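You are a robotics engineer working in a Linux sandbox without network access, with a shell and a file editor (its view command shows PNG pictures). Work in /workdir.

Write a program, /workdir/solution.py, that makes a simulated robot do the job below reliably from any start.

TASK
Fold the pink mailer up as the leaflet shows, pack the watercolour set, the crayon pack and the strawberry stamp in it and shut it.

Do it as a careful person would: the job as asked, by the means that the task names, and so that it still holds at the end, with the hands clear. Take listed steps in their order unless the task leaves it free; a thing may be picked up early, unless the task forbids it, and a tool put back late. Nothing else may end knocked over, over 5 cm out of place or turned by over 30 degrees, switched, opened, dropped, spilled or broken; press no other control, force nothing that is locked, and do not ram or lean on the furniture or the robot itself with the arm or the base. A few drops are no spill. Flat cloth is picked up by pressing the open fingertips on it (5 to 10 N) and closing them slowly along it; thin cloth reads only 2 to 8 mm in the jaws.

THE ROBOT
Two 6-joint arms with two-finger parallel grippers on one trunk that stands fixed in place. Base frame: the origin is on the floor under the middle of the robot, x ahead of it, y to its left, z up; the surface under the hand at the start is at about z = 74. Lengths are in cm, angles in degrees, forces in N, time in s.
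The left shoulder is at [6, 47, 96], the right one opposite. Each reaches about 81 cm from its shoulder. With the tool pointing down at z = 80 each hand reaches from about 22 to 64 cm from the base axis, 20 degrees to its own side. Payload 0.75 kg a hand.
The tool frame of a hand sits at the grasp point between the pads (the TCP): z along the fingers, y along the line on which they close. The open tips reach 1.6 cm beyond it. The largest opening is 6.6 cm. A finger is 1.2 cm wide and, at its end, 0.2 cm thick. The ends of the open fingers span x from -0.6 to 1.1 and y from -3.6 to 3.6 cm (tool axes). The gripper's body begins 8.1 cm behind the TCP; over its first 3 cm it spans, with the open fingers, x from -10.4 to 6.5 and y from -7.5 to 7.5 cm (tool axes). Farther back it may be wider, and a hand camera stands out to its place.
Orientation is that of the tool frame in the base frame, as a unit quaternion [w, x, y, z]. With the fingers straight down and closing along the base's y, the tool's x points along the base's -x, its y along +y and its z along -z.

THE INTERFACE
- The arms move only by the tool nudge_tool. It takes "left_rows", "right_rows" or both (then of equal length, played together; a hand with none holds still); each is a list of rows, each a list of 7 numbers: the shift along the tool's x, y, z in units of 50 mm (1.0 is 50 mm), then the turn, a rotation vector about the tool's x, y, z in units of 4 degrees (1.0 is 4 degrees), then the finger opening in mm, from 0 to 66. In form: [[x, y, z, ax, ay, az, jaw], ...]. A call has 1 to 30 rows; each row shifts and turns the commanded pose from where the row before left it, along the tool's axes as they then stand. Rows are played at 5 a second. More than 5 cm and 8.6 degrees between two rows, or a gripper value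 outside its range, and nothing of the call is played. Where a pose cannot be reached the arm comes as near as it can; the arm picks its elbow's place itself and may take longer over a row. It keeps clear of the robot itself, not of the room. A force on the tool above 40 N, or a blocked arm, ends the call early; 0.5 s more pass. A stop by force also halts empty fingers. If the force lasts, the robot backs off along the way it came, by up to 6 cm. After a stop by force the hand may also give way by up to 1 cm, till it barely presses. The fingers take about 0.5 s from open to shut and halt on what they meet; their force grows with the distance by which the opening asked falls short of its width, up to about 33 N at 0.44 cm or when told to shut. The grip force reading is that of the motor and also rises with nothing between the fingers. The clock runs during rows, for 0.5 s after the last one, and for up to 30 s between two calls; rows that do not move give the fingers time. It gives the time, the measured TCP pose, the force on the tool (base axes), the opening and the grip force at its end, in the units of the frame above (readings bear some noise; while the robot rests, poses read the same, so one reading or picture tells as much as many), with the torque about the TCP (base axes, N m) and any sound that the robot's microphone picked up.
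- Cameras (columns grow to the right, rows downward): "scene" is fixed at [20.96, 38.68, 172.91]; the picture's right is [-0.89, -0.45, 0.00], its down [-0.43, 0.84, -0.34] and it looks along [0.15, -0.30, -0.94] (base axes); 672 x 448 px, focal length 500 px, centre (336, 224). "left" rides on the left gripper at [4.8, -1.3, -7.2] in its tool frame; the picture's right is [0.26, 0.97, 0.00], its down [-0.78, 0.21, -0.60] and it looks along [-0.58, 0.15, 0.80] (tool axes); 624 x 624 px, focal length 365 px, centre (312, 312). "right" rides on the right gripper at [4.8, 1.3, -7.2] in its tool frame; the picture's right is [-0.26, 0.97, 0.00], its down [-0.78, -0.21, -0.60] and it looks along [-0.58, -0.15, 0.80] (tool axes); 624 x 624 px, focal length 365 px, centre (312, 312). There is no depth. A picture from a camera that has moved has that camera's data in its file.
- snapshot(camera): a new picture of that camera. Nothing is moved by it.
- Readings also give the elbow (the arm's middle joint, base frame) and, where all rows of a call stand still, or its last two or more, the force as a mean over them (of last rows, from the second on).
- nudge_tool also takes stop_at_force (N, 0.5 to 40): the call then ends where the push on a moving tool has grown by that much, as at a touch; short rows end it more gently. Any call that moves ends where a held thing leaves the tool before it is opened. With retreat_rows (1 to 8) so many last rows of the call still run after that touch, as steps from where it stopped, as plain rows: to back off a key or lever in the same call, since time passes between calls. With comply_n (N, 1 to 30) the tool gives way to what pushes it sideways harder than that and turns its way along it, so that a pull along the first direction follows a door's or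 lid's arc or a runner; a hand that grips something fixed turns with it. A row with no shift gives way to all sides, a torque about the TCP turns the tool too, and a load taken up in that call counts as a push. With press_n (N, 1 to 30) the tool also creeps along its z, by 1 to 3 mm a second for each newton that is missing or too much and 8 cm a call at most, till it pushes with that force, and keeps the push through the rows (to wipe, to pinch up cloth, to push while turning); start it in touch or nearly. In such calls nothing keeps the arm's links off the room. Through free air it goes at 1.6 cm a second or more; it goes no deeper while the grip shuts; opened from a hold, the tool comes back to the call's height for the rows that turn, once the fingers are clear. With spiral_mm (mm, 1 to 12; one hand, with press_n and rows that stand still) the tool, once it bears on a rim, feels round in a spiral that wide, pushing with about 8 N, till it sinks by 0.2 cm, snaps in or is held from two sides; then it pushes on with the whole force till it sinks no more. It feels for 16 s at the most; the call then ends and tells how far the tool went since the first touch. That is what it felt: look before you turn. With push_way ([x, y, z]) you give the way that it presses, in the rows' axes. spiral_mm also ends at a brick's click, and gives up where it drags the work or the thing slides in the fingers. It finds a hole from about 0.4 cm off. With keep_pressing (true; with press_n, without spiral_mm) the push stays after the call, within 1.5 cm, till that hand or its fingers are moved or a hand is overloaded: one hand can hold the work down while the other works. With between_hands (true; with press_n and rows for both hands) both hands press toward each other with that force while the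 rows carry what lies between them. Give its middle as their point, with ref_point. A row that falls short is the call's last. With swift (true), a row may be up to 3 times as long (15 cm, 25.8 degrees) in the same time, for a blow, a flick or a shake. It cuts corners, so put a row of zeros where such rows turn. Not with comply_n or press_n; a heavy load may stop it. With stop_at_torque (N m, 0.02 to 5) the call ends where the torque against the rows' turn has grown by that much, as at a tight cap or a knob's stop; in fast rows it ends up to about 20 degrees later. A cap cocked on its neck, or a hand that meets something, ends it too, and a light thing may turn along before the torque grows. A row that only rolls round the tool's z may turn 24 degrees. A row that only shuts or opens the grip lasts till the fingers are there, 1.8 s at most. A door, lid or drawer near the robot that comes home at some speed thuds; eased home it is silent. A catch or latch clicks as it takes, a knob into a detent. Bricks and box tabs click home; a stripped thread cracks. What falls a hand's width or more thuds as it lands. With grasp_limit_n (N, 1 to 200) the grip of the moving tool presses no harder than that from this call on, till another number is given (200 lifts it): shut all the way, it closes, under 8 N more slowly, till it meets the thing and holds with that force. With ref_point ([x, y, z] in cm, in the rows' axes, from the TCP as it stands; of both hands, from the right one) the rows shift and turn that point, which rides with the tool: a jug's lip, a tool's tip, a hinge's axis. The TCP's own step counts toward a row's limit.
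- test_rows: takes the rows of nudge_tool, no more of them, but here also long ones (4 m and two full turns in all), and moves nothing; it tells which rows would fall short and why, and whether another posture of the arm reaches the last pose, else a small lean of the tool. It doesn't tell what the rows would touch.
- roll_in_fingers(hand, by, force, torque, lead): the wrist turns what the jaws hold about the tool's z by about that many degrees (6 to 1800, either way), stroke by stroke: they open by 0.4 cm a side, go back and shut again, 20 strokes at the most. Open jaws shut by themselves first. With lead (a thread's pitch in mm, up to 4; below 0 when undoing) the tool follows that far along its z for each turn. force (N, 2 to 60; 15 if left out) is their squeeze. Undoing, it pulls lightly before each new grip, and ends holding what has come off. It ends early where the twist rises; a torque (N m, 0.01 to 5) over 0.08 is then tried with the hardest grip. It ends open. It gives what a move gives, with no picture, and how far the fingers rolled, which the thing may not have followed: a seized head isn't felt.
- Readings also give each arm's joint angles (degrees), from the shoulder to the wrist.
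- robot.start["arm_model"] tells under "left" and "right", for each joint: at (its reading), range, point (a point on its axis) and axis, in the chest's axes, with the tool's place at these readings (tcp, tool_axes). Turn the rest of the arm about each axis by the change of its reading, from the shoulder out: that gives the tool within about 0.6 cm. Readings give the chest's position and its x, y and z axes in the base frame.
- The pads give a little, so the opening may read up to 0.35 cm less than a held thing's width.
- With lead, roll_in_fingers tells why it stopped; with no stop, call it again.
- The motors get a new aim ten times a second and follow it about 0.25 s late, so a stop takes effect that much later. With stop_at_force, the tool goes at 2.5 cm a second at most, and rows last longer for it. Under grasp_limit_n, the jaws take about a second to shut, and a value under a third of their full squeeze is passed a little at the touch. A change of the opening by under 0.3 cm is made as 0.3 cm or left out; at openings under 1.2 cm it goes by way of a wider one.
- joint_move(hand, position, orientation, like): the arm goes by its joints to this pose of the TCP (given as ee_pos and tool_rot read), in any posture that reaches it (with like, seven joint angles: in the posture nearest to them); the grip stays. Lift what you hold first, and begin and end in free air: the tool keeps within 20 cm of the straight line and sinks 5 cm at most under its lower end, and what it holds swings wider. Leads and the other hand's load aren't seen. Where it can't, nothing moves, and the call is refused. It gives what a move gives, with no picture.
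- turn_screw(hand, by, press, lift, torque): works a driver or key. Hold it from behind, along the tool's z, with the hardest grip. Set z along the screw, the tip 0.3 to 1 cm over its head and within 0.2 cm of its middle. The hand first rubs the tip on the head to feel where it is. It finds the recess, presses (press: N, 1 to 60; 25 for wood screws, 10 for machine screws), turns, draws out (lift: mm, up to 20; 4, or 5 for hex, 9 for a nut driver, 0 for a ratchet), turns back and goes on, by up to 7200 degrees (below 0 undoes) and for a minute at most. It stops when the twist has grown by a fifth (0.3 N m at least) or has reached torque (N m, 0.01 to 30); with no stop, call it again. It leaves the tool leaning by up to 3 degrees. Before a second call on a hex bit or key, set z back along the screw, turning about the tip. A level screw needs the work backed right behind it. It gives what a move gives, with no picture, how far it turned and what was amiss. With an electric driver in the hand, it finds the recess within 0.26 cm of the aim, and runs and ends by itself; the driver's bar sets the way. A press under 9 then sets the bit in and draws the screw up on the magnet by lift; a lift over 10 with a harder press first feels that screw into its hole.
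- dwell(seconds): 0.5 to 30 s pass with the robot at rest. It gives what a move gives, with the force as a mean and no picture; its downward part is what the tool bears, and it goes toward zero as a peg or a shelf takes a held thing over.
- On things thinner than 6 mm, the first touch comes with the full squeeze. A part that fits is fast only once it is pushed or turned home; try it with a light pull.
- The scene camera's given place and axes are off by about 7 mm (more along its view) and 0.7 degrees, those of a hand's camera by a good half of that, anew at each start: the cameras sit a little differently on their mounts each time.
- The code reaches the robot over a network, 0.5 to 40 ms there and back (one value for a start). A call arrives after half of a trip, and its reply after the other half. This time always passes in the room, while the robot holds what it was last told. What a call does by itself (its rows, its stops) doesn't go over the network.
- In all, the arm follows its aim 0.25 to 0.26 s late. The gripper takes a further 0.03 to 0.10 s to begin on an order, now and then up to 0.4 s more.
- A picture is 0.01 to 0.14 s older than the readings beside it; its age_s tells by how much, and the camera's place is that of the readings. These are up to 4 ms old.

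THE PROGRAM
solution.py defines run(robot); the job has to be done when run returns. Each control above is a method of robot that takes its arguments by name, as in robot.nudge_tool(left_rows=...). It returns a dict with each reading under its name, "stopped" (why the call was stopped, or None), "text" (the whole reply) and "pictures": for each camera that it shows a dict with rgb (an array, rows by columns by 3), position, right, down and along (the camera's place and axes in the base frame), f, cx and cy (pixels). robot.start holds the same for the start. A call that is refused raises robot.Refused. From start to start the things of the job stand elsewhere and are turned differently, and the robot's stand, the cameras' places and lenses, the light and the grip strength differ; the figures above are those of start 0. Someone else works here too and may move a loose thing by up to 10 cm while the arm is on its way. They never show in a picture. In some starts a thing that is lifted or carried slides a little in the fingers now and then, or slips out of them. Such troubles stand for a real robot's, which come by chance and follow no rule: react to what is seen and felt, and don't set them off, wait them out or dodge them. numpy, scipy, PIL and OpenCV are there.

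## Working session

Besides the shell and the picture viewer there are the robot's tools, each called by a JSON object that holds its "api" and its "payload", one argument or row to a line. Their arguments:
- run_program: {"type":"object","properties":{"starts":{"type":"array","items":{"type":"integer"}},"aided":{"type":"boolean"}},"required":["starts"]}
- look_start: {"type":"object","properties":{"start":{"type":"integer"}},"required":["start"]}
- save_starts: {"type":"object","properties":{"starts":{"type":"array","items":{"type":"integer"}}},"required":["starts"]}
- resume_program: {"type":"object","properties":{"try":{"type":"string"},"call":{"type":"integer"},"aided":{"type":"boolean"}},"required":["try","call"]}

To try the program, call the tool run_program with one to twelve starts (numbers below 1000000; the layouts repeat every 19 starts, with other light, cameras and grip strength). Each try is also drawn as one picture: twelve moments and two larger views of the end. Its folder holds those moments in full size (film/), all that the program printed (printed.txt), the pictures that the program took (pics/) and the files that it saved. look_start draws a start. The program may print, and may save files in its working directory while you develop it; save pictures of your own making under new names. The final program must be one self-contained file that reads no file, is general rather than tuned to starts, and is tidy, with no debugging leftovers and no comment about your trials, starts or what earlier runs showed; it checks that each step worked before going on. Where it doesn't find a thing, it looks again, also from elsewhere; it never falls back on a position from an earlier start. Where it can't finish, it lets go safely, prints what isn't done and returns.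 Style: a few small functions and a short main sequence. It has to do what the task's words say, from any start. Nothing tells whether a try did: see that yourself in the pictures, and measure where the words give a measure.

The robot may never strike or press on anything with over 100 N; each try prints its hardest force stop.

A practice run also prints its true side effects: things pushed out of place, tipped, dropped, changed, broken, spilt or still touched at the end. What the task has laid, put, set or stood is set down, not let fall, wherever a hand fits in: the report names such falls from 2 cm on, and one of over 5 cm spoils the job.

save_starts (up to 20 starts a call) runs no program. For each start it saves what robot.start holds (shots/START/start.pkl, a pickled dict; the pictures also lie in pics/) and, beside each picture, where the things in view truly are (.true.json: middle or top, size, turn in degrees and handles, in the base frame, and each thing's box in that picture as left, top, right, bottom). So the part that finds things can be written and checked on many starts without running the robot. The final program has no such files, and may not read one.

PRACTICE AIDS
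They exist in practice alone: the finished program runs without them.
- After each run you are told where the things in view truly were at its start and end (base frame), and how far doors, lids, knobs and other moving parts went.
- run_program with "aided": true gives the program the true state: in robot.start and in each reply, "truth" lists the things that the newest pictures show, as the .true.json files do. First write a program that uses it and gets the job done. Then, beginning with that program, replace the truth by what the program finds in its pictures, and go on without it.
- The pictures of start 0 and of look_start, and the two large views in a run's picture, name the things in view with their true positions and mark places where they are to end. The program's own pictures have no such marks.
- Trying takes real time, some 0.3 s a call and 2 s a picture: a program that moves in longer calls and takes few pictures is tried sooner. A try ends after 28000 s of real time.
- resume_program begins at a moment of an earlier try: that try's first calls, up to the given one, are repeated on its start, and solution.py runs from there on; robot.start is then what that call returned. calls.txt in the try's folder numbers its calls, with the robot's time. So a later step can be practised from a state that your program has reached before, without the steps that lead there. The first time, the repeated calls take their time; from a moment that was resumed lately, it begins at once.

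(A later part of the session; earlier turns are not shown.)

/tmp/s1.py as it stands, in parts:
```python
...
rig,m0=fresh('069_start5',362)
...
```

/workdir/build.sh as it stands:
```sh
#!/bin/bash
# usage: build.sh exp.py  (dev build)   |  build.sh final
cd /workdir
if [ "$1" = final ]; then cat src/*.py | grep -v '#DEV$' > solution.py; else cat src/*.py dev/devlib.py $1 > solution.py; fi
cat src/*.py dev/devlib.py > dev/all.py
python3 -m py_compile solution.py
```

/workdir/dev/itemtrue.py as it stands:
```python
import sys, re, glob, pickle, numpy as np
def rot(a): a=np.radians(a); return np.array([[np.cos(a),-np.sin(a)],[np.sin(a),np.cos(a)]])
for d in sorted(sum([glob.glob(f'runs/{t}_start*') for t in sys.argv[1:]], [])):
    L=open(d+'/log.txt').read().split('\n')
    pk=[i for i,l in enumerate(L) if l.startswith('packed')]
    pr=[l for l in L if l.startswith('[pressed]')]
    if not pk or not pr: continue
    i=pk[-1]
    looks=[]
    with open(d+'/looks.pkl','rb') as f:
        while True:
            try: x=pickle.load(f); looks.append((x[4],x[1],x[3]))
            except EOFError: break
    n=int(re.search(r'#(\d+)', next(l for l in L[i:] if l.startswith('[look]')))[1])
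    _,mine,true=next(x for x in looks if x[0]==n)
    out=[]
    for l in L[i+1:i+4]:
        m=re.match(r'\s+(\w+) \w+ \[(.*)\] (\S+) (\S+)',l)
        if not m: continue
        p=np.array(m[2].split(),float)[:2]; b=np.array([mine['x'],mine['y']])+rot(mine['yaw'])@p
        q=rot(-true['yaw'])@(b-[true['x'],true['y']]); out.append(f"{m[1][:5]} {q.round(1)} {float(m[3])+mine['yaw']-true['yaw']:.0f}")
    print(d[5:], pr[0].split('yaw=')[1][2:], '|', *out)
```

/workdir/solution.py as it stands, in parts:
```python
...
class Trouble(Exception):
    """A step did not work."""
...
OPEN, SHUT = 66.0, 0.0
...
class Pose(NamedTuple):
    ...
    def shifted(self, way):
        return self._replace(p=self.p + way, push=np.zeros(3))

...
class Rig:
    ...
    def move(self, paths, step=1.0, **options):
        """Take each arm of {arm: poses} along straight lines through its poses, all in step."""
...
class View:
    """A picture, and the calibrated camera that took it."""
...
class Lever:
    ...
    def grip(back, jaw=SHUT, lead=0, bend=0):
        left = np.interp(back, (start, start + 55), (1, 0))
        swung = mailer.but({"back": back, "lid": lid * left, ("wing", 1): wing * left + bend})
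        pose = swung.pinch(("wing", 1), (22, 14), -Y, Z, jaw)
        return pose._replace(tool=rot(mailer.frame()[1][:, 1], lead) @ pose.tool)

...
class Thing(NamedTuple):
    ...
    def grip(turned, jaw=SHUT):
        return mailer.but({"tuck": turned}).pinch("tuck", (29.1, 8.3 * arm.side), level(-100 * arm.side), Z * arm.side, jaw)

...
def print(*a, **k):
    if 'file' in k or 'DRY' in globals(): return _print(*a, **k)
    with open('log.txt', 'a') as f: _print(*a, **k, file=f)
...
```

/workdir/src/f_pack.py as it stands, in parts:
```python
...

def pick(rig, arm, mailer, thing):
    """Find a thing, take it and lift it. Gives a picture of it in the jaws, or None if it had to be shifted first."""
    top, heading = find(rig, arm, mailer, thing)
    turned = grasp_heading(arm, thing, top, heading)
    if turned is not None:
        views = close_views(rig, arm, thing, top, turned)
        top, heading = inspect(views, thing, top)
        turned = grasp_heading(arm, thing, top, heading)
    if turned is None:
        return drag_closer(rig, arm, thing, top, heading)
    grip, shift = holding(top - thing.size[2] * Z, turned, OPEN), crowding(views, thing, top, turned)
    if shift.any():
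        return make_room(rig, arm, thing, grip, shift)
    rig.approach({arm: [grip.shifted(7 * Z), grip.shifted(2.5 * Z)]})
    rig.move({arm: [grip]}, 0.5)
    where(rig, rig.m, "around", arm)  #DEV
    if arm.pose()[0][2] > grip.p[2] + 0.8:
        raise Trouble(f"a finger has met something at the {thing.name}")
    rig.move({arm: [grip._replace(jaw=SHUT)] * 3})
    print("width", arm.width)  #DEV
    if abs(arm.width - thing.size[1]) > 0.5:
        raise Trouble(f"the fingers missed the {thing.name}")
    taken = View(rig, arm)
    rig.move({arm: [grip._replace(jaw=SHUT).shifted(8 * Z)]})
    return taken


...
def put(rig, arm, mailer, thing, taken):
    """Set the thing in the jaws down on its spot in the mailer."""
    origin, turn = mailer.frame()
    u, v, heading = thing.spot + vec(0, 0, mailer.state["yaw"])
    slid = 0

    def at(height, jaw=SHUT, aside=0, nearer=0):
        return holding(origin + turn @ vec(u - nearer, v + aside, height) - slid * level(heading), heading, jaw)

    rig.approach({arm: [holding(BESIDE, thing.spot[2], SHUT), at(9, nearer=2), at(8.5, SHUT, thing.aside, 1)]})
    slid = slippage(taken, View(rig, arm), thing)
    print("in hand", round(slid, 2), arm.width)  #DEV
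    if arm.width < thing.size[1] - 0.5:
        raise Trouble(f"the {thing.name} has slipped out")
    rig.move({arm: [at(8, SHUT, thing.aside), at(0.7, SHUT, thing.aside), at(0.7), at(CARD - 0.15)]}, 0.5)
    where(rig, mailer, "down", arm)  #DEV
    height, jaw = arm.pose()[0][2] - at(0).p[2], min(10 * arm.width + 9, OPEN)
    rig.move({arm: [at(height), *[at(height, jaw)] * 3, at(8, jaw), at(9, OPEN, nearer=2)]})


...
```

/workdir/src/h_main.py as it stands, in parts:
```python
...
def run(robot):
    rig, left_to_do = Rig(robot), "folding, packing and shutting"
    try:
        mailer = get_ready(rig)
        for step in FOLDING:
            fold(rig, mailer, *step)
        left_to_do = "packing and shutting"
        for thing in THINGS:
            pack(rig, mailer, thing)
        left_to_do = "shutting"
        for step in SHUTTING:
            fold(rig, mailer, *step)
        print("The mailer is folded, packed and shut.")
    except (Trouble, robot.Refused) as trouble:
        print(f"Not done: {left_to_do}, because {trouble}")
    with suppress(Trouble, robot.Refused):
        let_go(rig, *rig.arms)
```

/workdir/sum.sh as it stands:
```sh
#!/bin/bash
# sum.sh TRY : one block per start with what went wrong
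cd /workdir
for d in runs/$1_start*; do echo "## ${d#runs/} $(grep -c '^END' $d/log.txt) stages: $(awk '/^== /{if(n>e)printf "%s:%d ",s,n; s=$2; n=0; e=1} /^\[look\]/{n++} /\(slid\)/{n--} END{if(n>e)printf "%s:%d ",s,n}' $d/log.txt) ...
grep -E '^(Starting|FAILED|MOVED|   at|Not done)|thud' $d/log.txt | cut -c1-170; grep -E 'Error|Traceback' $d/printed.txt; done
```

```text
truly, parts that move: pink mailer front wall turns from 90 (shut) to 0 (open) degrees: 0 at the start, 0 to 153 on the way, 89.2 at the end; pink mailer left outer wall turns from 90 (shut) to 0 (open) degrees: 0 at the start, -0.1 to 90.4 on the way, 89.6 at the end; pink mailer left front ear turns from 90 (shut) to 0 (open) degrees: -0 at the start, -51.2 to 143.6 on the way, 89.6 at the end; pink mailer back wall turns from 90 (shut) to 0 (open) degrees: 0 at the start, 0 to 91.1 on the way, 91.1 at the end; pink mailer right inner wall turns from 90 (shut) to 0 (open) degrees: -0 at the start, -0 to 108.3 on the way, 86 at the end; pink mailer left wall top turns from 90 (shut) to 0 (open) degrees: -0 at the start, -0 to 99.5 on the way, 94.4 at the end; pink mailer left back ear turns from 90 (shut) to 0 (open) degrees: 0 at the start, -5 to 141.4 on the way, 89.6 at the end; pink mailer right outer wall turns from 90 (shut) to 0 (open) degrees: 0 at the start, -2.9 to 90.5 on the way, 89.6 at the end

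start 126: the program ran to its end; ended at 1270 s after 499 calls; force stops 0; side effects: none; picture: runs/116_start126/film.png
truly, at the start (base frame, cm): pink mailer middle [35.2, 18.0, 74.1], turned -125.0 degrees; watercolour set middle [51.1, -25.3, 75.7], turned -76.0 degrees; pink mailer inside top [35.5, 17.8, 74.3], turned -125.0 degrees; crayon pack middle [42.7, -27.7, 75.7], turned -71.0 degrees; strawberry stamp middle [59.6, -22.8, 75.8], turned -69.0 degrees; prize board middle [51.1, -25.3, 74.4], turned -74.0 degrees; pink mailer right outer wall middle [27.0, 6.4, 74.1], turned to 0.0 degrees (shut 90.0, open 0.0); pink mailer right wall top middle [24.9, 3.3, 74.1], turned to 0.0 degrees (shut 90.0, open 0.0); pink mailer right inner wall middle [22.8, 0.3, 74.1], turned to 0.0 degrees (shut 90.0, open 0.0); pink mailer right front ear middle [19.3, 12.6, 74.1], turned to -0.0 degrees (shut 90.0, open 0.0); pink mailer right back ear middle [35.6, 1.3, 74.1], turned to 0.0 degrees (shut 90.0, open 0.0); pink mailer front wall middle [27.0, 23.8, 74.1], turned to 0.0 degrees (shut 90.0, open 0.0); pink mailer back wall middle [43.4, 12.3, 74.1], turned to -0.0 degrees (shut 90.0, open 0.0); pink mailer right lid wing middle [44.6, -3.5, 74.1], turned to 0.0 degrees (shut 90.0, open 0.0); pink mailer lid middle [51.5, 6.6, 74.1], turned to 0.0 degrees (shut 90.0, open 0.0); pink mailer left outer wall middle [43.3, 29.7, 74.1], turned to 0.0 degrees (shut 90.0, open 0.0)
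truly, at the end (base frame, cm): prize board middle [51.1, -25.3, 74.4], turned -74.0 degrees; pink mailer left wall top middle [38.6, 10.5, 80.9], turned to 94.8 degrees (shut 90.0, open 0.0); pink mailer right wall top middle [40.3, -10.5, 80.9], turned to 93.4 degrees (shut 90.0, open 0.0); pink mailer left outer wall middle [38.6, 10.8, 77.6], turned to 89.6 degrees (shut 90.0, open 0.0); pink mailer right outer wall middle [40.4, -10.8, 77.6], turned to 89.6 degrees (shut 90.0, open 0.0); pink mailer left inner wall middle [38.6, 10.1, 77.5], turned to 84.6 degrees (shut 90.0, open 0.0); pink mailer left lid wing middle [38.7, 9.5, 78.2], turned to 93.7 degrees (shut 90.0, open 0.0); pink mailer right inner wall middle [40.3, -10.1, 77.6], turned to 86.0 degrees (shut 90.0, open 0.0); pink mailer right lid wing middle [40.3, -9.6, 78.2], turned to 92.1 degrees (shut 90.0, open 0.0)
truly, parts that move: pink mailer right outer wall turns from 90 (shut) to 0 (open) degrees: 0 at the start, -3.8 to 90.5 on the way, 89.6 at the end; pink mailer right wall top turns from 90 (shut) to 0 (open) degrees: 0 at the start, -1 to 98.2 on the way, 93.4 at the end; pink mailer right inner wall turns from 90 (shut) to 0 (open) degrees: 0 at the start, 0 to 109.2 on the way, 86 at the end; pink mailer right front ear turns from 90 (shut) to 0 (open) degrees: -0 at the start, -46.8 to 143.5 on the way, 89.6 at the end; pink mailer right back ear turns from 90 (shut) to 0 (open) degrees: 0 at the start, -3.7 to 140.9 on the way, 89.6 at the end; pink mailer front wall turns from 90 (shut) to 0 (open) degrees: 0 at the start, 0 to 151.8 on the way, 89.3 at the end; pink mailer back wall turns from 90 (shut) to 0 (open) degrees: -0 at the start, -0 to 91.1 on the way, 91.1 at the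 end; pink mailer right lid wing turns from 90 (shut) to 0 (open) degrees: 0 at the start, -0.5 to 166.6 on the way, 92.1 at the end

start 128: the program ran to its end; ended at 1260 s after 491 calls; force stops 1, the hardest at 40 N; side effects: none; picture: runs/116_start128/film.png
truly, at the start (base frame, cm): pink mailer middle [29.1, 3.0, 74.1], turned -109.0 degrees; watercolour set middle [39.3, -29.3, 75.7], turned -90.0 degrees; pink mailer inside top [29.5, 2.9, 74.3], turned -109.0 degrees; crayon pack middle [30.5, -29.6, 75.7], turned -85.0 degrees; strawberry stamp middle [48.1, -29.0, 75.8], turned -83.0 degrees; prize board middle [39.3, -29.3, 74.4], turned -88.0 degrees; pink mailer back wall middle [38.6, -0.3, 74.1], turned to -0.0 degrees (shut 90.0, open 0.0); pink mailer front wall middle [19.7, 6.3, 74.1], turned to 0.0 degrees (shut 90.0, open 0.0); pink mailer right outer wall middle [24.4, -10.4, 74.1], turned to 0.0 degrees (shut 90.0, open 0.0); pink mailer right back ear middle [34.0, -13.0, 74.1], turned to 0.0 degrees (shut 90.0, open 0.0); pink mailer right wall top middle [23.2, -14.0, 74.1], turned to 0.0 degrees (shut 90.0, open 0.0); pink mailer left outer wall middle [33.8, 16.4, 74.1], turned to 0.0 degrees (shut 90.0, open 0.0); pink mailer left back ear middle [43.0, 12.5, 74.1], turned to 0.0 degrees (shut 90.0, open 0.0); pink mailer right inner wall middle [22.0, -17.4, 74.1], turned to 0.0 degrees (shut 90.0, open 0.0); pink mailer lid middle [47.9, -3.6, 74.1], turned to 0.0 degrees (shut 90.0, open 0.0); pink mailer left front ear middle [24.2, 19.0, 74.1], turned to -0.0 degrees (shut 90.0, open 0.0)
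truly, at the end (base frame, cm): pink mailer middle [38.5, -0.4, 74.1], turned -88.0 degrees; prize board middle [39.3, -29.3, 74.4], turned -88.0 degrees; pink mailer right wall top middle [38.8, -10.9, 80.9], turned to 93.4 degrees (shut 90.0, open 0.0); pink mailer left wall top middle [38.2, 10.1, 80.9], turned to 94.7 degrees (shut 90.0, open 0.0); pink mailer right outer wall middle [38.8, -11.2, 77.6], turned to 89.6 degrees (shut 90.0, open 0.0); pink mailer right inner wall middle [38.8, -10.5, 77.6], turned to 85.9 degrees (shut 90.0, open 0.0); pink mailer left outer wall middle [38.2, 10.5, 77.6], turned to 89.6 degrees (shut 90.0, open 0.0); pink mailer right lid wing middle [38.8, -9.8, 78.2], turned to 95.0 degrees (shut 90.0, open 0.0); pink mailer left inner wall middle [38.2, 9.8, 77.5], turned to 84.6 degrees (shut 90.0, open 0.0); pink mailer left lid wing middle [38.2, 9.1, 78.2], turned to 94.8 degrees (shut 90.0, open 0.0)
truly, parts that move: pink mailer back wall turns from 90 (shut) to 0 (open) degrees: -0 at the start, -0.1 to 91.1 on the way, 91.1 at the end; pink mailer front wall turns from 90 (shut) to 0 (open) degrees: 0 at the start, 0 to 150.6 on the way, 89.2 at the end; pink mailer right outer wall turns from 90 (shut) to 0 (open) degrees: 0 at the start, -1.6 to 90.8 on the way, 89.6 at the end; pink mailer right back ear turns from 90 (shut) to 0 (open) degrees: 0 at the start, -2.6 to 140.5 on the way, 89.6 at the end; pink mailer right wall top turns from 90 (shut) to 0 (open) degrees: 0 at the start, -0.9 to 98.2 on the way, 93.4 at the end; pink mailer left outer wall turns from 90 (shut) to 0 (open) degrees: 0 at the start, 0 to 90.4 on the way, 89.6 at the end; pink mailer left back ear turns from 90 (shut) to 0 (open) degrees: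 0 at the start, -2.6 to 144 on the way, 89.6 at the end; pink mailer right inner wall turns from 90 (shut) to 0 (open) degrees: 0 at the start, 0 to 105.2 on the way, 85.9 at the end
```

```bash
cd /workdir; ./sum.sh 116 | cut -c1-150; python3 dev/itemtrue.py 116 | cut -c1-130; grep -h "gap" runs/116_*/log.txt | awk '{print $(NF-1), $NF}' | sort -k2n | head -30 | tr '\n' ';'
```

```text
## 116_start106 1 stages: 0:2 10:2 13:2 16:2  #483 t=1244 x=38.7(!38.1) y=-0.1 yaw=3 lid=90 tuck=90 Lw=94 Rw=90 e=0.91
## 116_start112 1 stages: 0:2 10:3 13:2 16:2  #491 t=1258 x=38.5 y=-0.4 yaw=4 lid=90 tuck=90 Lw=97(!92) Rw=98 e=0.93
Starting over: stopped in row 9 (left hand): the force on the tool passed its limit at 40 N (the readings are from after the stop); the commanded pose
   at ['fold:1496', 'kink_flap:1045', 'pry:914', 'move:283', '_play2:1612'] 272
## 116_start113 1 stages: 0:2 10:2 13:2 16:2  #483 t=1244 x=38.3 y=-0.2 yaw=4 lid=88 tuck=90 Lw=95 Rw=98 e=0.94
## 116_start114 1 stages: 0:2 10:2 13:2 16:2  #478 t=1245 x=39.5 y=-0.3 yaw=4 lid=90 tuck=90 Lw=88 Rw=98(!92) e=0.93
## 116_start115 1 stages: 0:2 10:2 13:2 14:2 16:2  #491 t=1274 x=38.5 y=-0.0 yaw=3 lid=90 tuck=90 Lw=94 Rw=97 e=0.97
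## 116_start116 1 stages: 0:2 10:2 13:2 15:2 16:2  #484 t=1257 x=38.2 y=-0.2 yaw=5 lid=90 tuck=90 Lw=96 Rw=99(!94) e=0.92
## 116_start117 1 stages: 0:2 10:2 13:2 16:2  #482 t=1242 x=38.7 y=-0.3(!0.2) yaw=2 lid=90 tuck=90 Lw=97 Rw=98 e=0.85
## 116_start118 1 stages: 0:2 10:2 13:3 16:2  #523 t=1303 x=39.8 y=-0.4 yaw=5 lid=88 tuck=90 Lw=95 Rw=90 e=0.88
Starting over: the watercolour set has slipped out
   at ['pack:1373'] 348
## 116_start122 1 stages: 0:2 2:2 10:2 13:2 16:2  #495 t=1283 x=38.6 y=-0.4 yaw=3 lid=89 tuck=90 Lw=95 Rw=91 e=0.93
## 116_start125 1 stages: 0:2 7:2 10:2 13:2 16:2  #492 t=1259 x=38.2(!37.7) y=-0.4 yaw=2 lid=89 tuck=90 Lw=94 Rw=91 e=0.91
Starting over: stopped in row 17 (left hand): the force on the tool passed its limit at 40 N (the readings are from after the stop); the commanded pos
   at ['fold:1496', 'kink_flap:1045', 'pry:914', 'move:283', '_play2:1612'] 200
## 116_start126 1 stages: 0:2 10:2 13:2 15:2 16:2  #499 t=1270 x=39.1 y=-0.0 yaw=5 lid=89 tuck=90 Lw=94 Rw=98(!92) e=0.93
## 116_start128 1 stages: 0:2 10:3 13:2 16:2  #491 t=1260 x=38.5 y=-0.1 yaw=2 lid=89 tuck=90 Lw=100(!95) Rw=97 e=0.92
Starting over: stopped in row 9 (left hand): the force on the tool passed its limit at 40 N (the readings are from after the stop); the commanded pose
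   at ['fold:1496', 'kink_flap:1045', 'pry:914', 'move:283', '_play2:1612'] 273
116_start106 lid=91 tuck=89 Lw=94 Rw=95 | water [-0.3 -5.4] 0 crayo [-0.4  0.7] 1 straw [-1.7  5.6] -90
116_start112 lid=91 tuck=89 Lw=92 Rw=95 | water [ 0.3 -5.5] 2 crayo [0.3 0.6] -0 straw [-1.5  5.6] 87
116_start113 lid=91 tuck=89 Lw=94 Rw=95 | water [ 0.5 -6. ] 2 crayo [0.4 0.5] -1 straw [-1.6  5.5] 87
116_start114 lid=91 tuck=89 Lw=93 Rw=92 | water [ 0.2 -5.4] 1 crayo [0.1 0.5] -1 straw [-1.6  5.5] 89
116_start115 lid=91 tuck=89 Lw=94 Rw=95 | water [ 0.3 -5.5] 2 crayo [0.3 0.6] 3 straw [-1.5  5.4] -87
116_start116 lid=91 tuck=89 Lw=94 Rw=94 | water [ 0.3 -5.5] -2 crayo [0.  0.5] -1 straw [-1.6  5.5] 86
116_start117 lid=91 tuck=89 Lw=95 Rw=95 | water [ 0.  -5.4] 1 crayo [0.2 0.5] -1 straw [-1.5  5.4] -92
116_start118 lid=91 tuck=89 Lw=91 Rw=94 | water [-0.2 -5.9] 1 crayo [-0.3  0.4] -0 straw [-1.7  5.5] -0
116_start122 lid=91 tuck=89 Lw=95 Rw=95 | water [-0.  -5.5] -0 crayo [-0.   0.6] -2 straw [-1.5  5.8] -3
116_start125 lid=91 tuck=89 Lw=95 Rw=94 | water [ 0.  -5.7] -2 crayo [0.  0.6] 1 straw [-1.5  5.7] -88
116_start126 lid=91 tuck=89 Lw=94 Rw=92 | water [ 0.1 -5.2] 2 crayo [-0.   0.5] -0 straw [-1.5  5.7] 82
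116_start128 lid=91 tuck=89 Lw=95 Rw=95 | water [-0.4 -5.5] -0 crayo [0.1 0.8] -0 straw [-1.6  5.8] -91
0.21 0.3;0.28 0.4;0.34 0.6;0.3 0.7;0.3 1.0;0.32 1.2;0.29 1.3;0.33 1.3;0.46 1.6;0.2 1.7;0.26 1.7;0.18 1.8;0.26 1.8;0.52 1.8;0.2 1.9;0.66 2.0;0.25 2.1;0.69 2.1;0.57 2.2;0.68 2.2;0.41 2.3;0.53 2.3;0.6 2.3;0.61 2.3;0.66 2.3;0.7 2.3;0.7 2.3;0.71 2.3;0.79 2.3;0.74 2.4;
```

```bash
cd /workdir && for f in runs/1{09,12,14,16}_*/log.txt; do awk -v f=$f '/^== /{st=$2} /^\[look\]/{lk=$0} /^STOP.*force/{print substr(f,6,12), "st",st, substr($0,17,22), substr($0,96), "|", substr(lk,8,70)}' $f; done | sed 's/  */ /g' | cut -c1-200
```

```text
109_start63/ st 9 row 3 (left hand): the [-0.2 0.6 3.5] [2.3 1.9 2. ] | #213 t=614 x=35.1 y=11.9 yaw=-5 front=78 back=69 lid=9 Lfe=88 Lbe=86(!
109_start63/ st 12 row 21 (left hand): th [ 7. -2.4 3.3] [ 3. -1. 2.5] | #315 t=833 x=42.8 y=0.2 yaw=12 lid=10 Lfe=92(!85) Lbe=85 Lw=34 Lo=36 L
109_start63/ st 12 row 8 (left hand): the [-10.7 4.9 1.2] [-1.6 -0.6 -2.2] | #337 t=880 x=63.9 y=19.3(!28.1) yaw=39(!90) lid=-2(!14) Lfe=89(!84) Lb
109_start67/ st 12 row 22 (left hand): th [ 6.1 -4. 4.9] [2.5 0.6 2. ] | #316 t=841 x=42.5 y=0.4 yaw=14 lid=10 Lfe=90(!84) Lbe=91(!83) Lw=49 Lo
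109_start71/ st 12 row 22 (left hand): th [ 8.6 -4.7 4.1] [3.3 0.7 2.8] | #277 t=780 x=43.1 y=0.5 yaw=12 lid=10 Lfe=92(!85) Lbe=89 Lw=33 Lo=36 L
109_start72/ st 9 row 3 (left hand): the [-0.2 0.1 3.5] [1.9 4.2 2. ] | #213 t=611 x=35.4 y=11.8 yaw=-5 front=77 back=69 lid=8 Lfe=89 Lbe=87(!
109_start72/ st 12 row 21 (left hand): th [ 6.6 -4.6 4.6] [4.6 0.8 0.6] | #317 t=833 x=42.9(!42.4) y=0.2 yaw=12 lid=7 Lfe=97(!86) Lbe=86 Lw=41 L
109_start75/ st 9 row 10 (right hand): t [ 1.5 -0.1 1.5] [-3. -5.7 1.6] | #230 t=657 x=35.8 y=11.6 yaw=-4 front=77 back=71 lid=4 Lfe=85 Lbe=83 R
109_start75/ st 11 row 5 (left hand): the [ 5.7 -9.2 3.8] [2.1 1.7 1.7] | #283 t=777 x=41.5 y=0.6 yaw=15 lid=9 Lfe=88(!78) Lbe=83 Lw=22 Li=18 e=
109_start75/ st 11 row 10 (left hand): th [ 2.3 -4.2 2.1] [1.6 0.2 1.4] | #301 t=809 x=42.7 y=0.3 yaw=14 lid=12 Lfe=88(!79) Lbe=88 Lw=20 Li=9 e=
109_start75/ st 12 row 22 (left hand): th [ 7.6 -4.8 4.5] [2.8 1.2 1.8] | #332 t=880 x=42.6 y=0.3 yaw=14 lid=8 Lfe=88 Lbe=89 Lw=58 Lo=45 Li=7 e=
112_start75/ st 9 row 10 (right hand): t [ 0.3 -0.3 1.4] [-3. -4. 1.3] | #241 t=688 x=35.8 y=11.7 yaw=-5 front=77 back=72 lid=3 Lfe=82 Lbe=85 R
112_start77/ st 7 row 8 (right hand): th [-3. 2.3 1.4] [2.7 3. 0.5] | #199 t=570 x=35.5(!35.0) y=11.8 yaw=-6 front=77 back=71 Lfe=88(!82) Lb
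112_start93/ st 10 row 7 (left hand): the [ 2.7 -2.8 3. ] [4.2 4.3 3.8] | #278 t=756 x=41.4 y=0.5 yaw=15 lid=7 Lfe=94(!83) Lbe=85 e=0.95
114_start107 st 2 row 13 (left hand): th [ 2. -1.3 -0.4] [-3.4 -4.3 3.5] | #108 t=267 x=40.5 y=12.2 yaw=-1 back=43 Lw=15 e=0.98
114_start107 st 9 row 10 (right hand): t [0.1 0.8 1.1] [ 6.1 14.1 5.5] | #241 t=680 x=35.2 y=11.9 yaw=-4 front=75 back=69 Lfe=85 Lbe=85(!80) Rf
114_start107 st 10 row 10 (left hand): th [ 1.5 -2.4 5.7] [-0.6 0.5 2.5] | #290 t=778 x=41.6 y=0.9 yaw=16 lid=8 Lfe=86(!80) Lbe=85(!78) e=0.96
114_start109 st 7 row 9 (right hand): th [-3.1 2.5 3. ] [ 1.4 3.7 -0.2] | #194 t=554 x=35.4 y=11.6 yaw=-6 front=75 back=71 lid=4 Lfe=93(!80) Lbe
116_start112 st 10 row 9 (left hand): the [ 4.5 -4.6 2.4] [2.1 2.2 3.1] | #260 t=707 x=41.4 y=0.5 yaw=16 lid=7 Lfe=93(!83) Lbe=90(!81) e=0.91
116_start125 st 7 row 17 (left hand): th [0.5 1.4 1.9] [-1.9 -4.9 3. ] | #192 t=548 x=35.3(!34.7) y=11.6 yaw=-6 front=75 back=71 Lfe=88(!82) Lb
116_start128 st 10 row 9 (left hand): the [-1.5 0.3 3.5] [0.1 1.4 2.8] | #261 t=712 x=41.4 y=0.7 yaw=16 lid=11 Lfe=91(!82) Lbe=88(!83) e=0.99
```

```bash
cd /workdir && for f in $(grep -l "slipped out" runs/*/log.txt); do echo "# $f"; grep -B7 -A14 "slipped out" $f | grep -E "^(inspect|find|in hand|STOP|packed|    (water|crayon|straw)|  SOUND)" | cut -c1-110; done | tail -60
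```

```text
# runs/109_start59/log.txt
inspect [ 55.42 -24.46  76.7 ] 36 0.91 [0.9  0.87 0.88]
STOP stopped in row 6 (right hand): the held thing left the tool; the commanded pose is now the [-0.3  1.2  0.
in hand 1.7 0.0
packed [-2.8  1.5  2.1] 0.17
    watercolour set [-0.1 -5.4  1.1] 1.0 0
    crayon pack [-0.3  1.1  1.1] -0.0 0
    strawberry stamp [ 10.8 -31.5   1.8] 86.0 0
find strawberry stamp [ 55.3 -24.3  76.7] 40 0.63
inspect [ 55.58 -24.58  76.7 ] 0 0.91 [0.91 0.9  0.91]
in hand 0.0 4.46
packed [-2.1  5.9  2.1] 0.76
# runs/116_start118/log.txt
STOP stopped in row 5 (right hand): the held thing left the tool; the commanded pose is now the [-2.8 -0.5 -1.
in hand -2.0 0.0
packed [10.5  1.2  1.9] 0.02
    watercolour set [ -8.8 -33.    1.7] -26.0 0
    crayon pack [-12.1 -41.4   1.7] -21.0 0
    strawberry stamp [ -5.  -25.3   1.8] -19.0 0
find watercolour set [ 38.  -34.7  76.5] 10 0.14
find watercolour set [ 37.7 -34.   76.5] 170 0.54
inspect [ 37.79 -34.38  76.5 ] 177 0.92 3
```

```bash
cd /workdir && python3 - <<'E'
p='src/f_pack.py'; s=open(p).read()
old='''    print("width", arm.width)  #DEV
    if abs(arm.width - thing.size[1]) > 0.5:
        raise Trouble(f"the fingers missed the {thing.name}")
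    taken = View(rig, arm)
    rig.move({arm: [grip._replace(jaw=SHUT).shifted(8 * Z)]})
    return taken
'''
new='''    print("width", arm.width)  #DEV
    check_grip(arm, thing, "was missed")
    taken = View(rig, arm)
    rig.move({arm: [grip._replace(jaw=SHUT).shifted(8 * Z)]})
    check_grip(arm, thing, "has slipped out")
    return taken
'''
assert old in s; s=s.replace(old,new)
old='''    if arm.width < thing.size[1] - 0.5:
        raise Trouble(f"the {thing.name} has slipped out")
'''
assert old in s; s=s.replace(old,'''    check_grip(arm, thing, "has slipped out")
''')
s=s.replace('''def pick(rig, arm, mailer, thing):''','''def check_grip(arm, thing, otherwise):
    if abs(arm.width - thing.size[1]) > 0.5:
        raise Trouble(f"the {thing.name} {otherwise}")


def pick(rig, arm, mailer, thing):''')
open(p,'w').write(s)
p='src/h_main.py'; s=open(p).read()
s=s.replace("except (Trouble, robot.Refused) as trouble:","except (Trouble, robot.Refused, ValueError) as trouble:")
open(p,'w').write(s)
E
grep -h "in hand" runs/1[01]*_start*/log.txt | awk '{print $4}' | sort -n | uniq -c | awk '{printf "%s:%s ", $2,$1}'; grep -c MOVED runs/11[246]_*/log.txt | grep -v ':0'; ./build.sh final; grep -n "#" solution.py | grep -v "^[0-9]*:# ---" | sed 's/.*# /# /' | cut -c1-130
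```

```text
0.0:2 4.37:3 4.38:4 4.39:5 4.4:7 4.41:4 4.42:6 4.44:1 4.46:3 4.5:1 4.56:1 4.58:1 4.88:2 4.89:1 4.9:16 4.91:4 4.92:8 4.93:3 4.95:2 5.28:2 5.29:5 5.3:12 5.31:8 5.32:6 5.33:3 runs/112_start75/log.txt:1
# of the joints, N m per radian
# joint readings with the hand out of the way, its camera toward the mailer
# x of the robot's front
# true joint angles minus read ones
# shift and turn of the camera on its mount
# commanded place minus the one reached, apart from friction
# share of a planned push that is made; less after an overload
# -1 to 1: the way each joint last moved
# heard so far
# thickness
# the creases that no tab locks yet
# of the left hand, in its tool frame; the right one is mirrored
# the corners next to the camera, with open jaws
# u at which an upright hand's camera misses the lid
# of card on the table
# of the mailer's place
# the creases keep part of this, and the next draw takes less force
# to the left first, away from the board
# the handle isn't needed any more: bend it flat again, out of the side flap's way
# pushing the front wall over bends its ears outward
# holding these ears down may have spread them
# v and w are those of the leading fingertip
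# it has been rolled and has sprung back
# only now, when the flap is past the lid's wing
# it has been flattened again
# its tabs stick halfway
# where the right hand works with the most room
# on the way from the board to the mailer
# the least saturation at the middle
# the least brightness
# length, width, height
# size of what shows that hue
# u, v and the heading of its length in the mailer
# lowered this far to the left of its spot, it nudges its neighbour along
# The things lie close together in the middle, for the lid's wings need the room along the side walls.
# the berry is printed off the middle and askew; its leaves tell how
# where the robot's front leaves no room behind it, the tips bear on its top
# Places (x, y, yaw) of the mailer at which both hands reach what they need.
# Where, with which hand, what to do, and how far which creases have to stay folded after it.
```

```bash
cd /workdir && grep -B3 -A2 MOVED runs/112_start75/log.txt | cut -c1-160; cp solution.py backup_final_v2.py
```

```text
 offsets [ 1.2  0.5 -0.5 -2.8  0.6  2.9] [ 0.9  0.5 -0.6 -2.2  0.8  0.5]
== 0 pry_wing from call 39
  (slid) l miss [-0.   0.1 -0.1] 0deg F [-5. 10. 17.] w 1.23 r miss [-0.1 -0.4 -0. ] 0deg F [12.  6.  4.] w 1.19
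MOVED [30.2  9.3 12. ] [28.5 12.5 -6. ]
[look] #48 t=95 x=30.7 y=9.5 yaw=10 e=0.98
  (slid) l miss [ 0.1 -0.1 -0.2] 1deg F [-12.   2.  13.] w 1.2 r miss [-0.1 -0.3 -0. ] 0deg F [10.  6.  4.] w 1.18
```

{"api": "run_program", "payload": {
  "starts": [200,201,202,203,204,205,206,207,208,209,210,211]
}}

```text
start 200: the program ran to its end; ended at 1252 s after 481 calls; force stops 0; side effects: none; picture: runs/117_start200/film.png
truly, at the start (base frame, cm): pink mailer middle [26.3, 6.4, 74.1], turned -68.0 degrees; watercolour set middle [44.9, -32.8, 75.7], turned 161.0 degrees; pink mailer inside top [26.7, 6.5, 74.3], turned -68.0 degrees; crayon pack middle [47.4, -24.4, 75.7], turned 166.0 degrees; strawberry stamp middle [42.4, -41.3, 75.8], turned 168.0 degrees; prize board middle [44.9, -32.8, 74.4], turned 163.0 degrees; pink mailer right outer wall middle [31.7, -6.8, 74.1], turned to 0.0 degrees (shut 90.0, open 0.0); pink mailer back wall middle [35.7, 10.2, 74.1], turned to -0.0 degrees (shut 90.0, open 0.0); pink mailer front wall middle [17.1, 2.6, 74.1], turned to 0.0 degrees (shut 90.0, open 0.0); pink mailer right back ear middle [40.6, -2.3, 74.1], turned to 0.0 degrees (shut 90.0, open 0.0); pink mailer right wall top middle [33.2, -10.3, 74.1], turned to 0.0 degrees (shut 90.0, open 0.0); pink mailer right front ear middle [22.3, -9.9, 74.1], turned to -0.0 degrees (shut 90.0, open 0.0); pink mailer right inner wall middle [34.5, -13.7, 74.1], turned to 0.0 degrees (shut 90.0, open 0.0); pink mailer left outer wall middle [21.0, 19.6, 74.1], turned to 0.0 degrees (shut 90.0, open 0.0); pink mailer lid middle [44.8, 13.9, 74.1], turned to 0.0 degrees (shut 90.0, open 0.0); pink mailer right lid wing middle [49.6, 2.6,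 74.1], turned to 0.0 degrees (shut 90.0, open 0.0)
truly, at the end (base frame, cm): prize board middle [44.9, -32.8, 74.4], turned 163.0 degrees; pink mailer right wall top middle [38.8, -10.5, 80.9], turned to 92.9 degrees (shut 90.0, open 0.0); pink mailer left wall top middle [37.6, 10.5, 80.9], turned to 94.6 degrees (shut 90.0, open 0.0); pink mailer right outer wall middle [38.9, -10.8, 77.6], turned to 89.6 degrees (shut 90.0, open 0.0); pink mailer right inner wall middle [38.8, -10.1, 77.6], turned to 86.5 degrees (shut 90.0, open 0.0); pink mailer right lid wing middle [38.8, -9.5, 78.2], turned to 93.4 degrees (shut 90.0, open 0.0); pink mailer left outer wall middle [37.6, 10.9, 77.6], turned to 89.6 degrees (shut 90.0, open 0.0); pink mailer left inner wall middle [37.6, 10.1, 77.5], turned to 84.8 degrees (shut 90.0, open 0.0); pink mailer left lid wing middle [37.6, 9.5, 78.2], turned to 95.0 degrees (shut 90.0, open 0.0)
truly, parts that move: pink mailer right outer wall turns from 90 (shut) to 0 (open) degrees: 0 at the start, -3.1 to 90.5 on the way, 89.6 at the end; pink mailer back wall turns from 90 (shut) to 0 (open) degrees: -0 at the start, -0.1 to 91.1 on the way, 91.1 at the end; pink mailer front wall turns from 90 (shut) to 0 (open) degrees: 0 at the start, 0 to 153.5 on the way, 89.2 at the end; pink mailer right back ear turns from 90 (shut) to 0 (open) degrees: 0 at the start, -6 to 139.9 on the way, 89.7 at the end; pink mailer right wall top turns from 90 (shut) to 0 (open) degrees: 0 at the start, -0.6 to 98.8 on the way, 92.9 at the end; pink mailer right front ear turns from 90 (shut) to 0 (open) degrees: -0 at the start, -53 to 143.8 on the way, 89.6 at the end; pink mailer right inner wall turns from 90 (shut) to 0 (open) degrees: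 0 at the start, 0 to 109.7 on the way, 86.5 at the end; pink mailer left outer wall turns from 90 (shut) to 0 (open) degrees: 0 at the start, -0.1 to 90.4 on the way, 89.6 at the end
The mailer is folded, packed and shut.

start 201: the program ran to its end; ended at 1209 s after 463 calls; force stops 0; side effects: none; picture: runs/117_start201/film.png
truly, at the start (base frame, cm): pink mailer middle [32.0, -2.0, 74.2], turned -90.0 degrees; watercolour set middle [42.6, -29.1, 75.7], turned 112.0 degrees; pink mailer inside top [32.4, -2.0, 74.3], turned -90.0 degrees; crayon pack middle [50.6, -25.6, 75.8], turned 117.0 degrees; strawberry stamp middle [34.5, -32.6, 75.8], turned 119.0 degrees; prize board middle [42.6, -29.1, 74.5], turned 114.0 degrees; pink mailer back wall middle [42.1, -2.0, 74.1], turned to 0.0 degrees (shut 90.0, open 0.0); pink mailer left outer wall middle [31.9, 12.2, 74.2], turned to 0.0 degrees (shut 90.0, open 0.0); pink mailer left back ear middle [41.9, 11.5, 74.1], turned to 0.0 degrees (shut 90.0, open 0.0); pink mailer left wall top middle [31.9, 15.9, 74.2], turned to -0.0 degrees (shut 90.0, open 0.0); pink mailer front wall middle [22.0, -2.1, 74.2], turned to 0.0 degrees (shut 90.0, open 0.0); pink mailer right inner wall middle [32.1, -23.7, 74.2], turned to -0.0 degrees (shut 90.0, open 0.0); pink mailer left front ear middle [22.0, 11.4, 74.2], turned to -0.0 degrees (shut 90.0, open 0.0); pink mailer left inner wall middle [31.9, 19.6, 74.2], turned to -0.0 degrees (shut 90.0, open 0.0); pink mailer lid middle [51.9, -2.0, 74.2], turned to 0.0 degrees (shut 90.0, open 0.0); pink mailer right wall top middle [32.1, -20.0, 74.2], turned to -0.0 degrees (shut 90.0, open 0.0)
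truly, at the end (base frame, cm): prize board middle [42.7, -28.1, 74.4], turned 109.0 degrees; pink mailer right wall top middle [39.5, -10.9, 80.9], turned to 93.4 degrees (shut 90.0, open 0.0); pink mailer left wall top middle [38.1, 10.1, 80.9], turned to 93.5 degrees (shut 90.0, open 0.0); pink mailer right outer wall middle [39.5, -11.2, 77.6], turned to 89.6 degrees (shut 90.0, open 0.0); pink mailer right inner wall middle [39.5, -10.5, 77.6], turned to 86.0 degrees (shut 90.0, open 0.0); pink mailer right lid wing middle [39.4, -10.0, 78.2], turned to 91.7 degrees (shut 90.0, open 0.0); pink mailer left outer wall middle [38.1, 10.5, 77.6], turned to 89.6 degrees (shut 90.0, open 0.0); pink mailer left inner wall middle [38.1, 9.7, 77.6], turned to 85.9 degrees (shut 90.0, open 0.0); pink mailer left lid wing middle [38.2, 9.1, 78.2], turned to 94.6 degrees (shut 90.0, open 0.0)
truly, parts that move: pink mailer back wall turns from 90 (shut) to 0 (open) degrees: 0 at the start, 0 to 91.1 on the way, 91.1 at the end; pink mailer left outer wall turns from 90 (shut) to 0 (open) degrees: 0 at the start, 0 to 90.4 on the way, 89.6 at the end; pink mailer left back ear turns from 90 (shut) to 0 (open) degrees: 0 at the start, -5.4 to 141.6 on the way, 89.9 at the end; pink mailer left wall top turns from 90 (shut) to 0 (open) degrees: -0 at the start, -0 to 98.2 on the way, 93.5 at the end; pink mailer front wall turns from 90 (shut) to 0 (open) degrees: 0 at the start, 0 to 149.3 on the way, 89.2 at the end; pink mailer right inner wall turns from 90 (shut) to 0 (open) degrees: -0 at the start, -0.1 to 109.5 on the way, 86 at the end; pink mailer left front ear turns from 90 (shut) to 0 (open) degrees: -0 at the start, -37.5 to 142.8 on the way, 89.6 at the end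; pink mailer left inner wall turns from 90 (shut) to 0 (open) degrees: -0 at the start, -0.1 to 109.1 on the way, 85.9 at the end
The mailer is folded, packed and shut.

start 202: the program ran to its end; ended at 1327 s after 520 calls; force stops 1, the hardest at 40 N; side effects: none; picture: runs/117_start202/film.png
truly, at the start (base frame, cm): pink mailer middle [35.2, 18.0, 74.1], turned -125.0 degrees; watercolour set middle [51.1, -25.3, 75.7], turned -76.0 degrees; pink mailer inside top [35.5, 17.8, 74.3], turned -125.0 degrees; crayon pack middle [42.7, -27.7, 75.7], turned -71.0 degrees; strawberry stamp middle [59.6, -22.8, 75.8], turned -69.0 degrees; pink mailer right back ear middle [35.6, 1.3, 74.1], turned to 0.0 degrees (shut 90.0, open 0.0); pink mailer right outer wall middle [27.0, 6.4, 74.1], turned to 0.0 degrees (shut 90.0, open 0.0); pink mailer back wall middle [43.4, 12.3, 74.1], turned to -0.0 degrees (shut 90.0, open 0.0); pink mailer right wall top middle [24.9, 3.3, 74.1], turned to 0.0 degrees (shut 90.0, open 0.0); pink mailer right inner wall middle [22.8, 0.3, 74.1], turned to 0.0 degrees (shut 90.0, open 0.0); pink mailer right front ear middle [19.3, 12.6, 74.1], turned to -0.0 degrees (shut 90.0, open 0.0); pink mailer right lid wing middle [44.6, -3.5, 74.1], turned to 0.0 degrees (shut 90.0, open 0.0); prize board middle [51.1, -25.3, 74.4], turned -74.0 degrees; pink mailer front wall middle [27.0, 23.8, 74.1], turned to 0.0 degrees (shut 90.0, open 0.0); pink mailer lid middle [51.5, 6.6, 74.1], turned to 0.0 degrees (shut 90.0, open 0.0); pink mailer left back ear middle [51.0, 23.4, 74.1], turned to 0.0 degrees (shut 90.0, open 0.0)
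truly, at the end (base frame, cm): prize board middle [51.1, -25.3, 74.4], turned -74.0 degrees; pink mailer left wall top middle [38.7, 10.9, 80.9], turned to 94.5 degrees (shut 90.0, open 0.0); pink mailer right wall top middle [40.6, -10.0, 80.9], turned to 93.2 degrees (shut 90.0, open 0.0); pink mailer left outer wall middle [38.6, 11.2, 77.6], turned to 89.6 degrees (shut 90.0, open 0.0); pink mailer left inner wall middle [38.7, 10.5, 77.5], turned to 84.9 degrees (shut 90.0, open 0.0); pink mailer left lid wing middle [38.8, 9.9, 78.2], turned to 94.5 degrees (shut 90.0, open 0.0); pink mailer right outer wall middle [40.6, -10.4, 77.6], turned to 89.6 degrees (shut 90.0, open 0.0); pink mailer right inner wall middle [40.6, -9.7, 77.6], turned to 86.2 degrees (shut 90.0, open 0.0); pink mailer right lid wing middle [40.5, -8.9, 78.2], turned to 97.3 degrees (shut 90.0, open 0.0)
truly, parts that move: pink mailer right back ear turns from 90 (shut) to 0 (open) degrees: 0 at the start, -4.2 to 143.8 on the way, 89.6 at the end; pink mailer right outer wall turns from 90 (shut) to 0 (open) degrees: 0 at the start, -2 to 90.7 on the way, 89.6 at the end; pink mailer back wall turns from 90 (shut) to 0 (open) degrees: -0 at the start, -0.1 to 91.1 on the way, 91.1 at the end; pink mailer right wall top turns from 90 (shut) to 0 (open) degrees: 0 at the start, -0.8 to 98.4 on the way, 93.2 at the end; pink mailer right inner wall turns from 90 (shut) to 0 (open) degrees: 0 at the start, 0 to 109.7 on the way, 86.2 at the end; pink mailer right front ear turns from 90 (shut) to 0 (open) degrees: -0 at the start, -47.8 to 142.2 on the way, 89.6 at the end; pink mailer right lid wing turns from 90 (shut) to 0 (open) degrees: 0 at the start, -3.3 to 168.2 on the way, 97.3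 at the end; pink mailer front wall turns from 90 (shut) to 0 (open) degrees: 0 at the start, 0 to 152 on the way, 89.3 at the end
Starting over: stopped in row 9 (left hand): the force on the tool passed its limit at 40 N (the readings are from after the stop); the commanded pose is now the measured one
Starting over: a finger has met something at the crayon pack
The mailer is folded, packed and shut.

start 203: the program ran to its end; ended at 1239 s after 481 calls; force stops 1, the hardest at 40 N; side effects: none; picture: runs/117_start203/film.png
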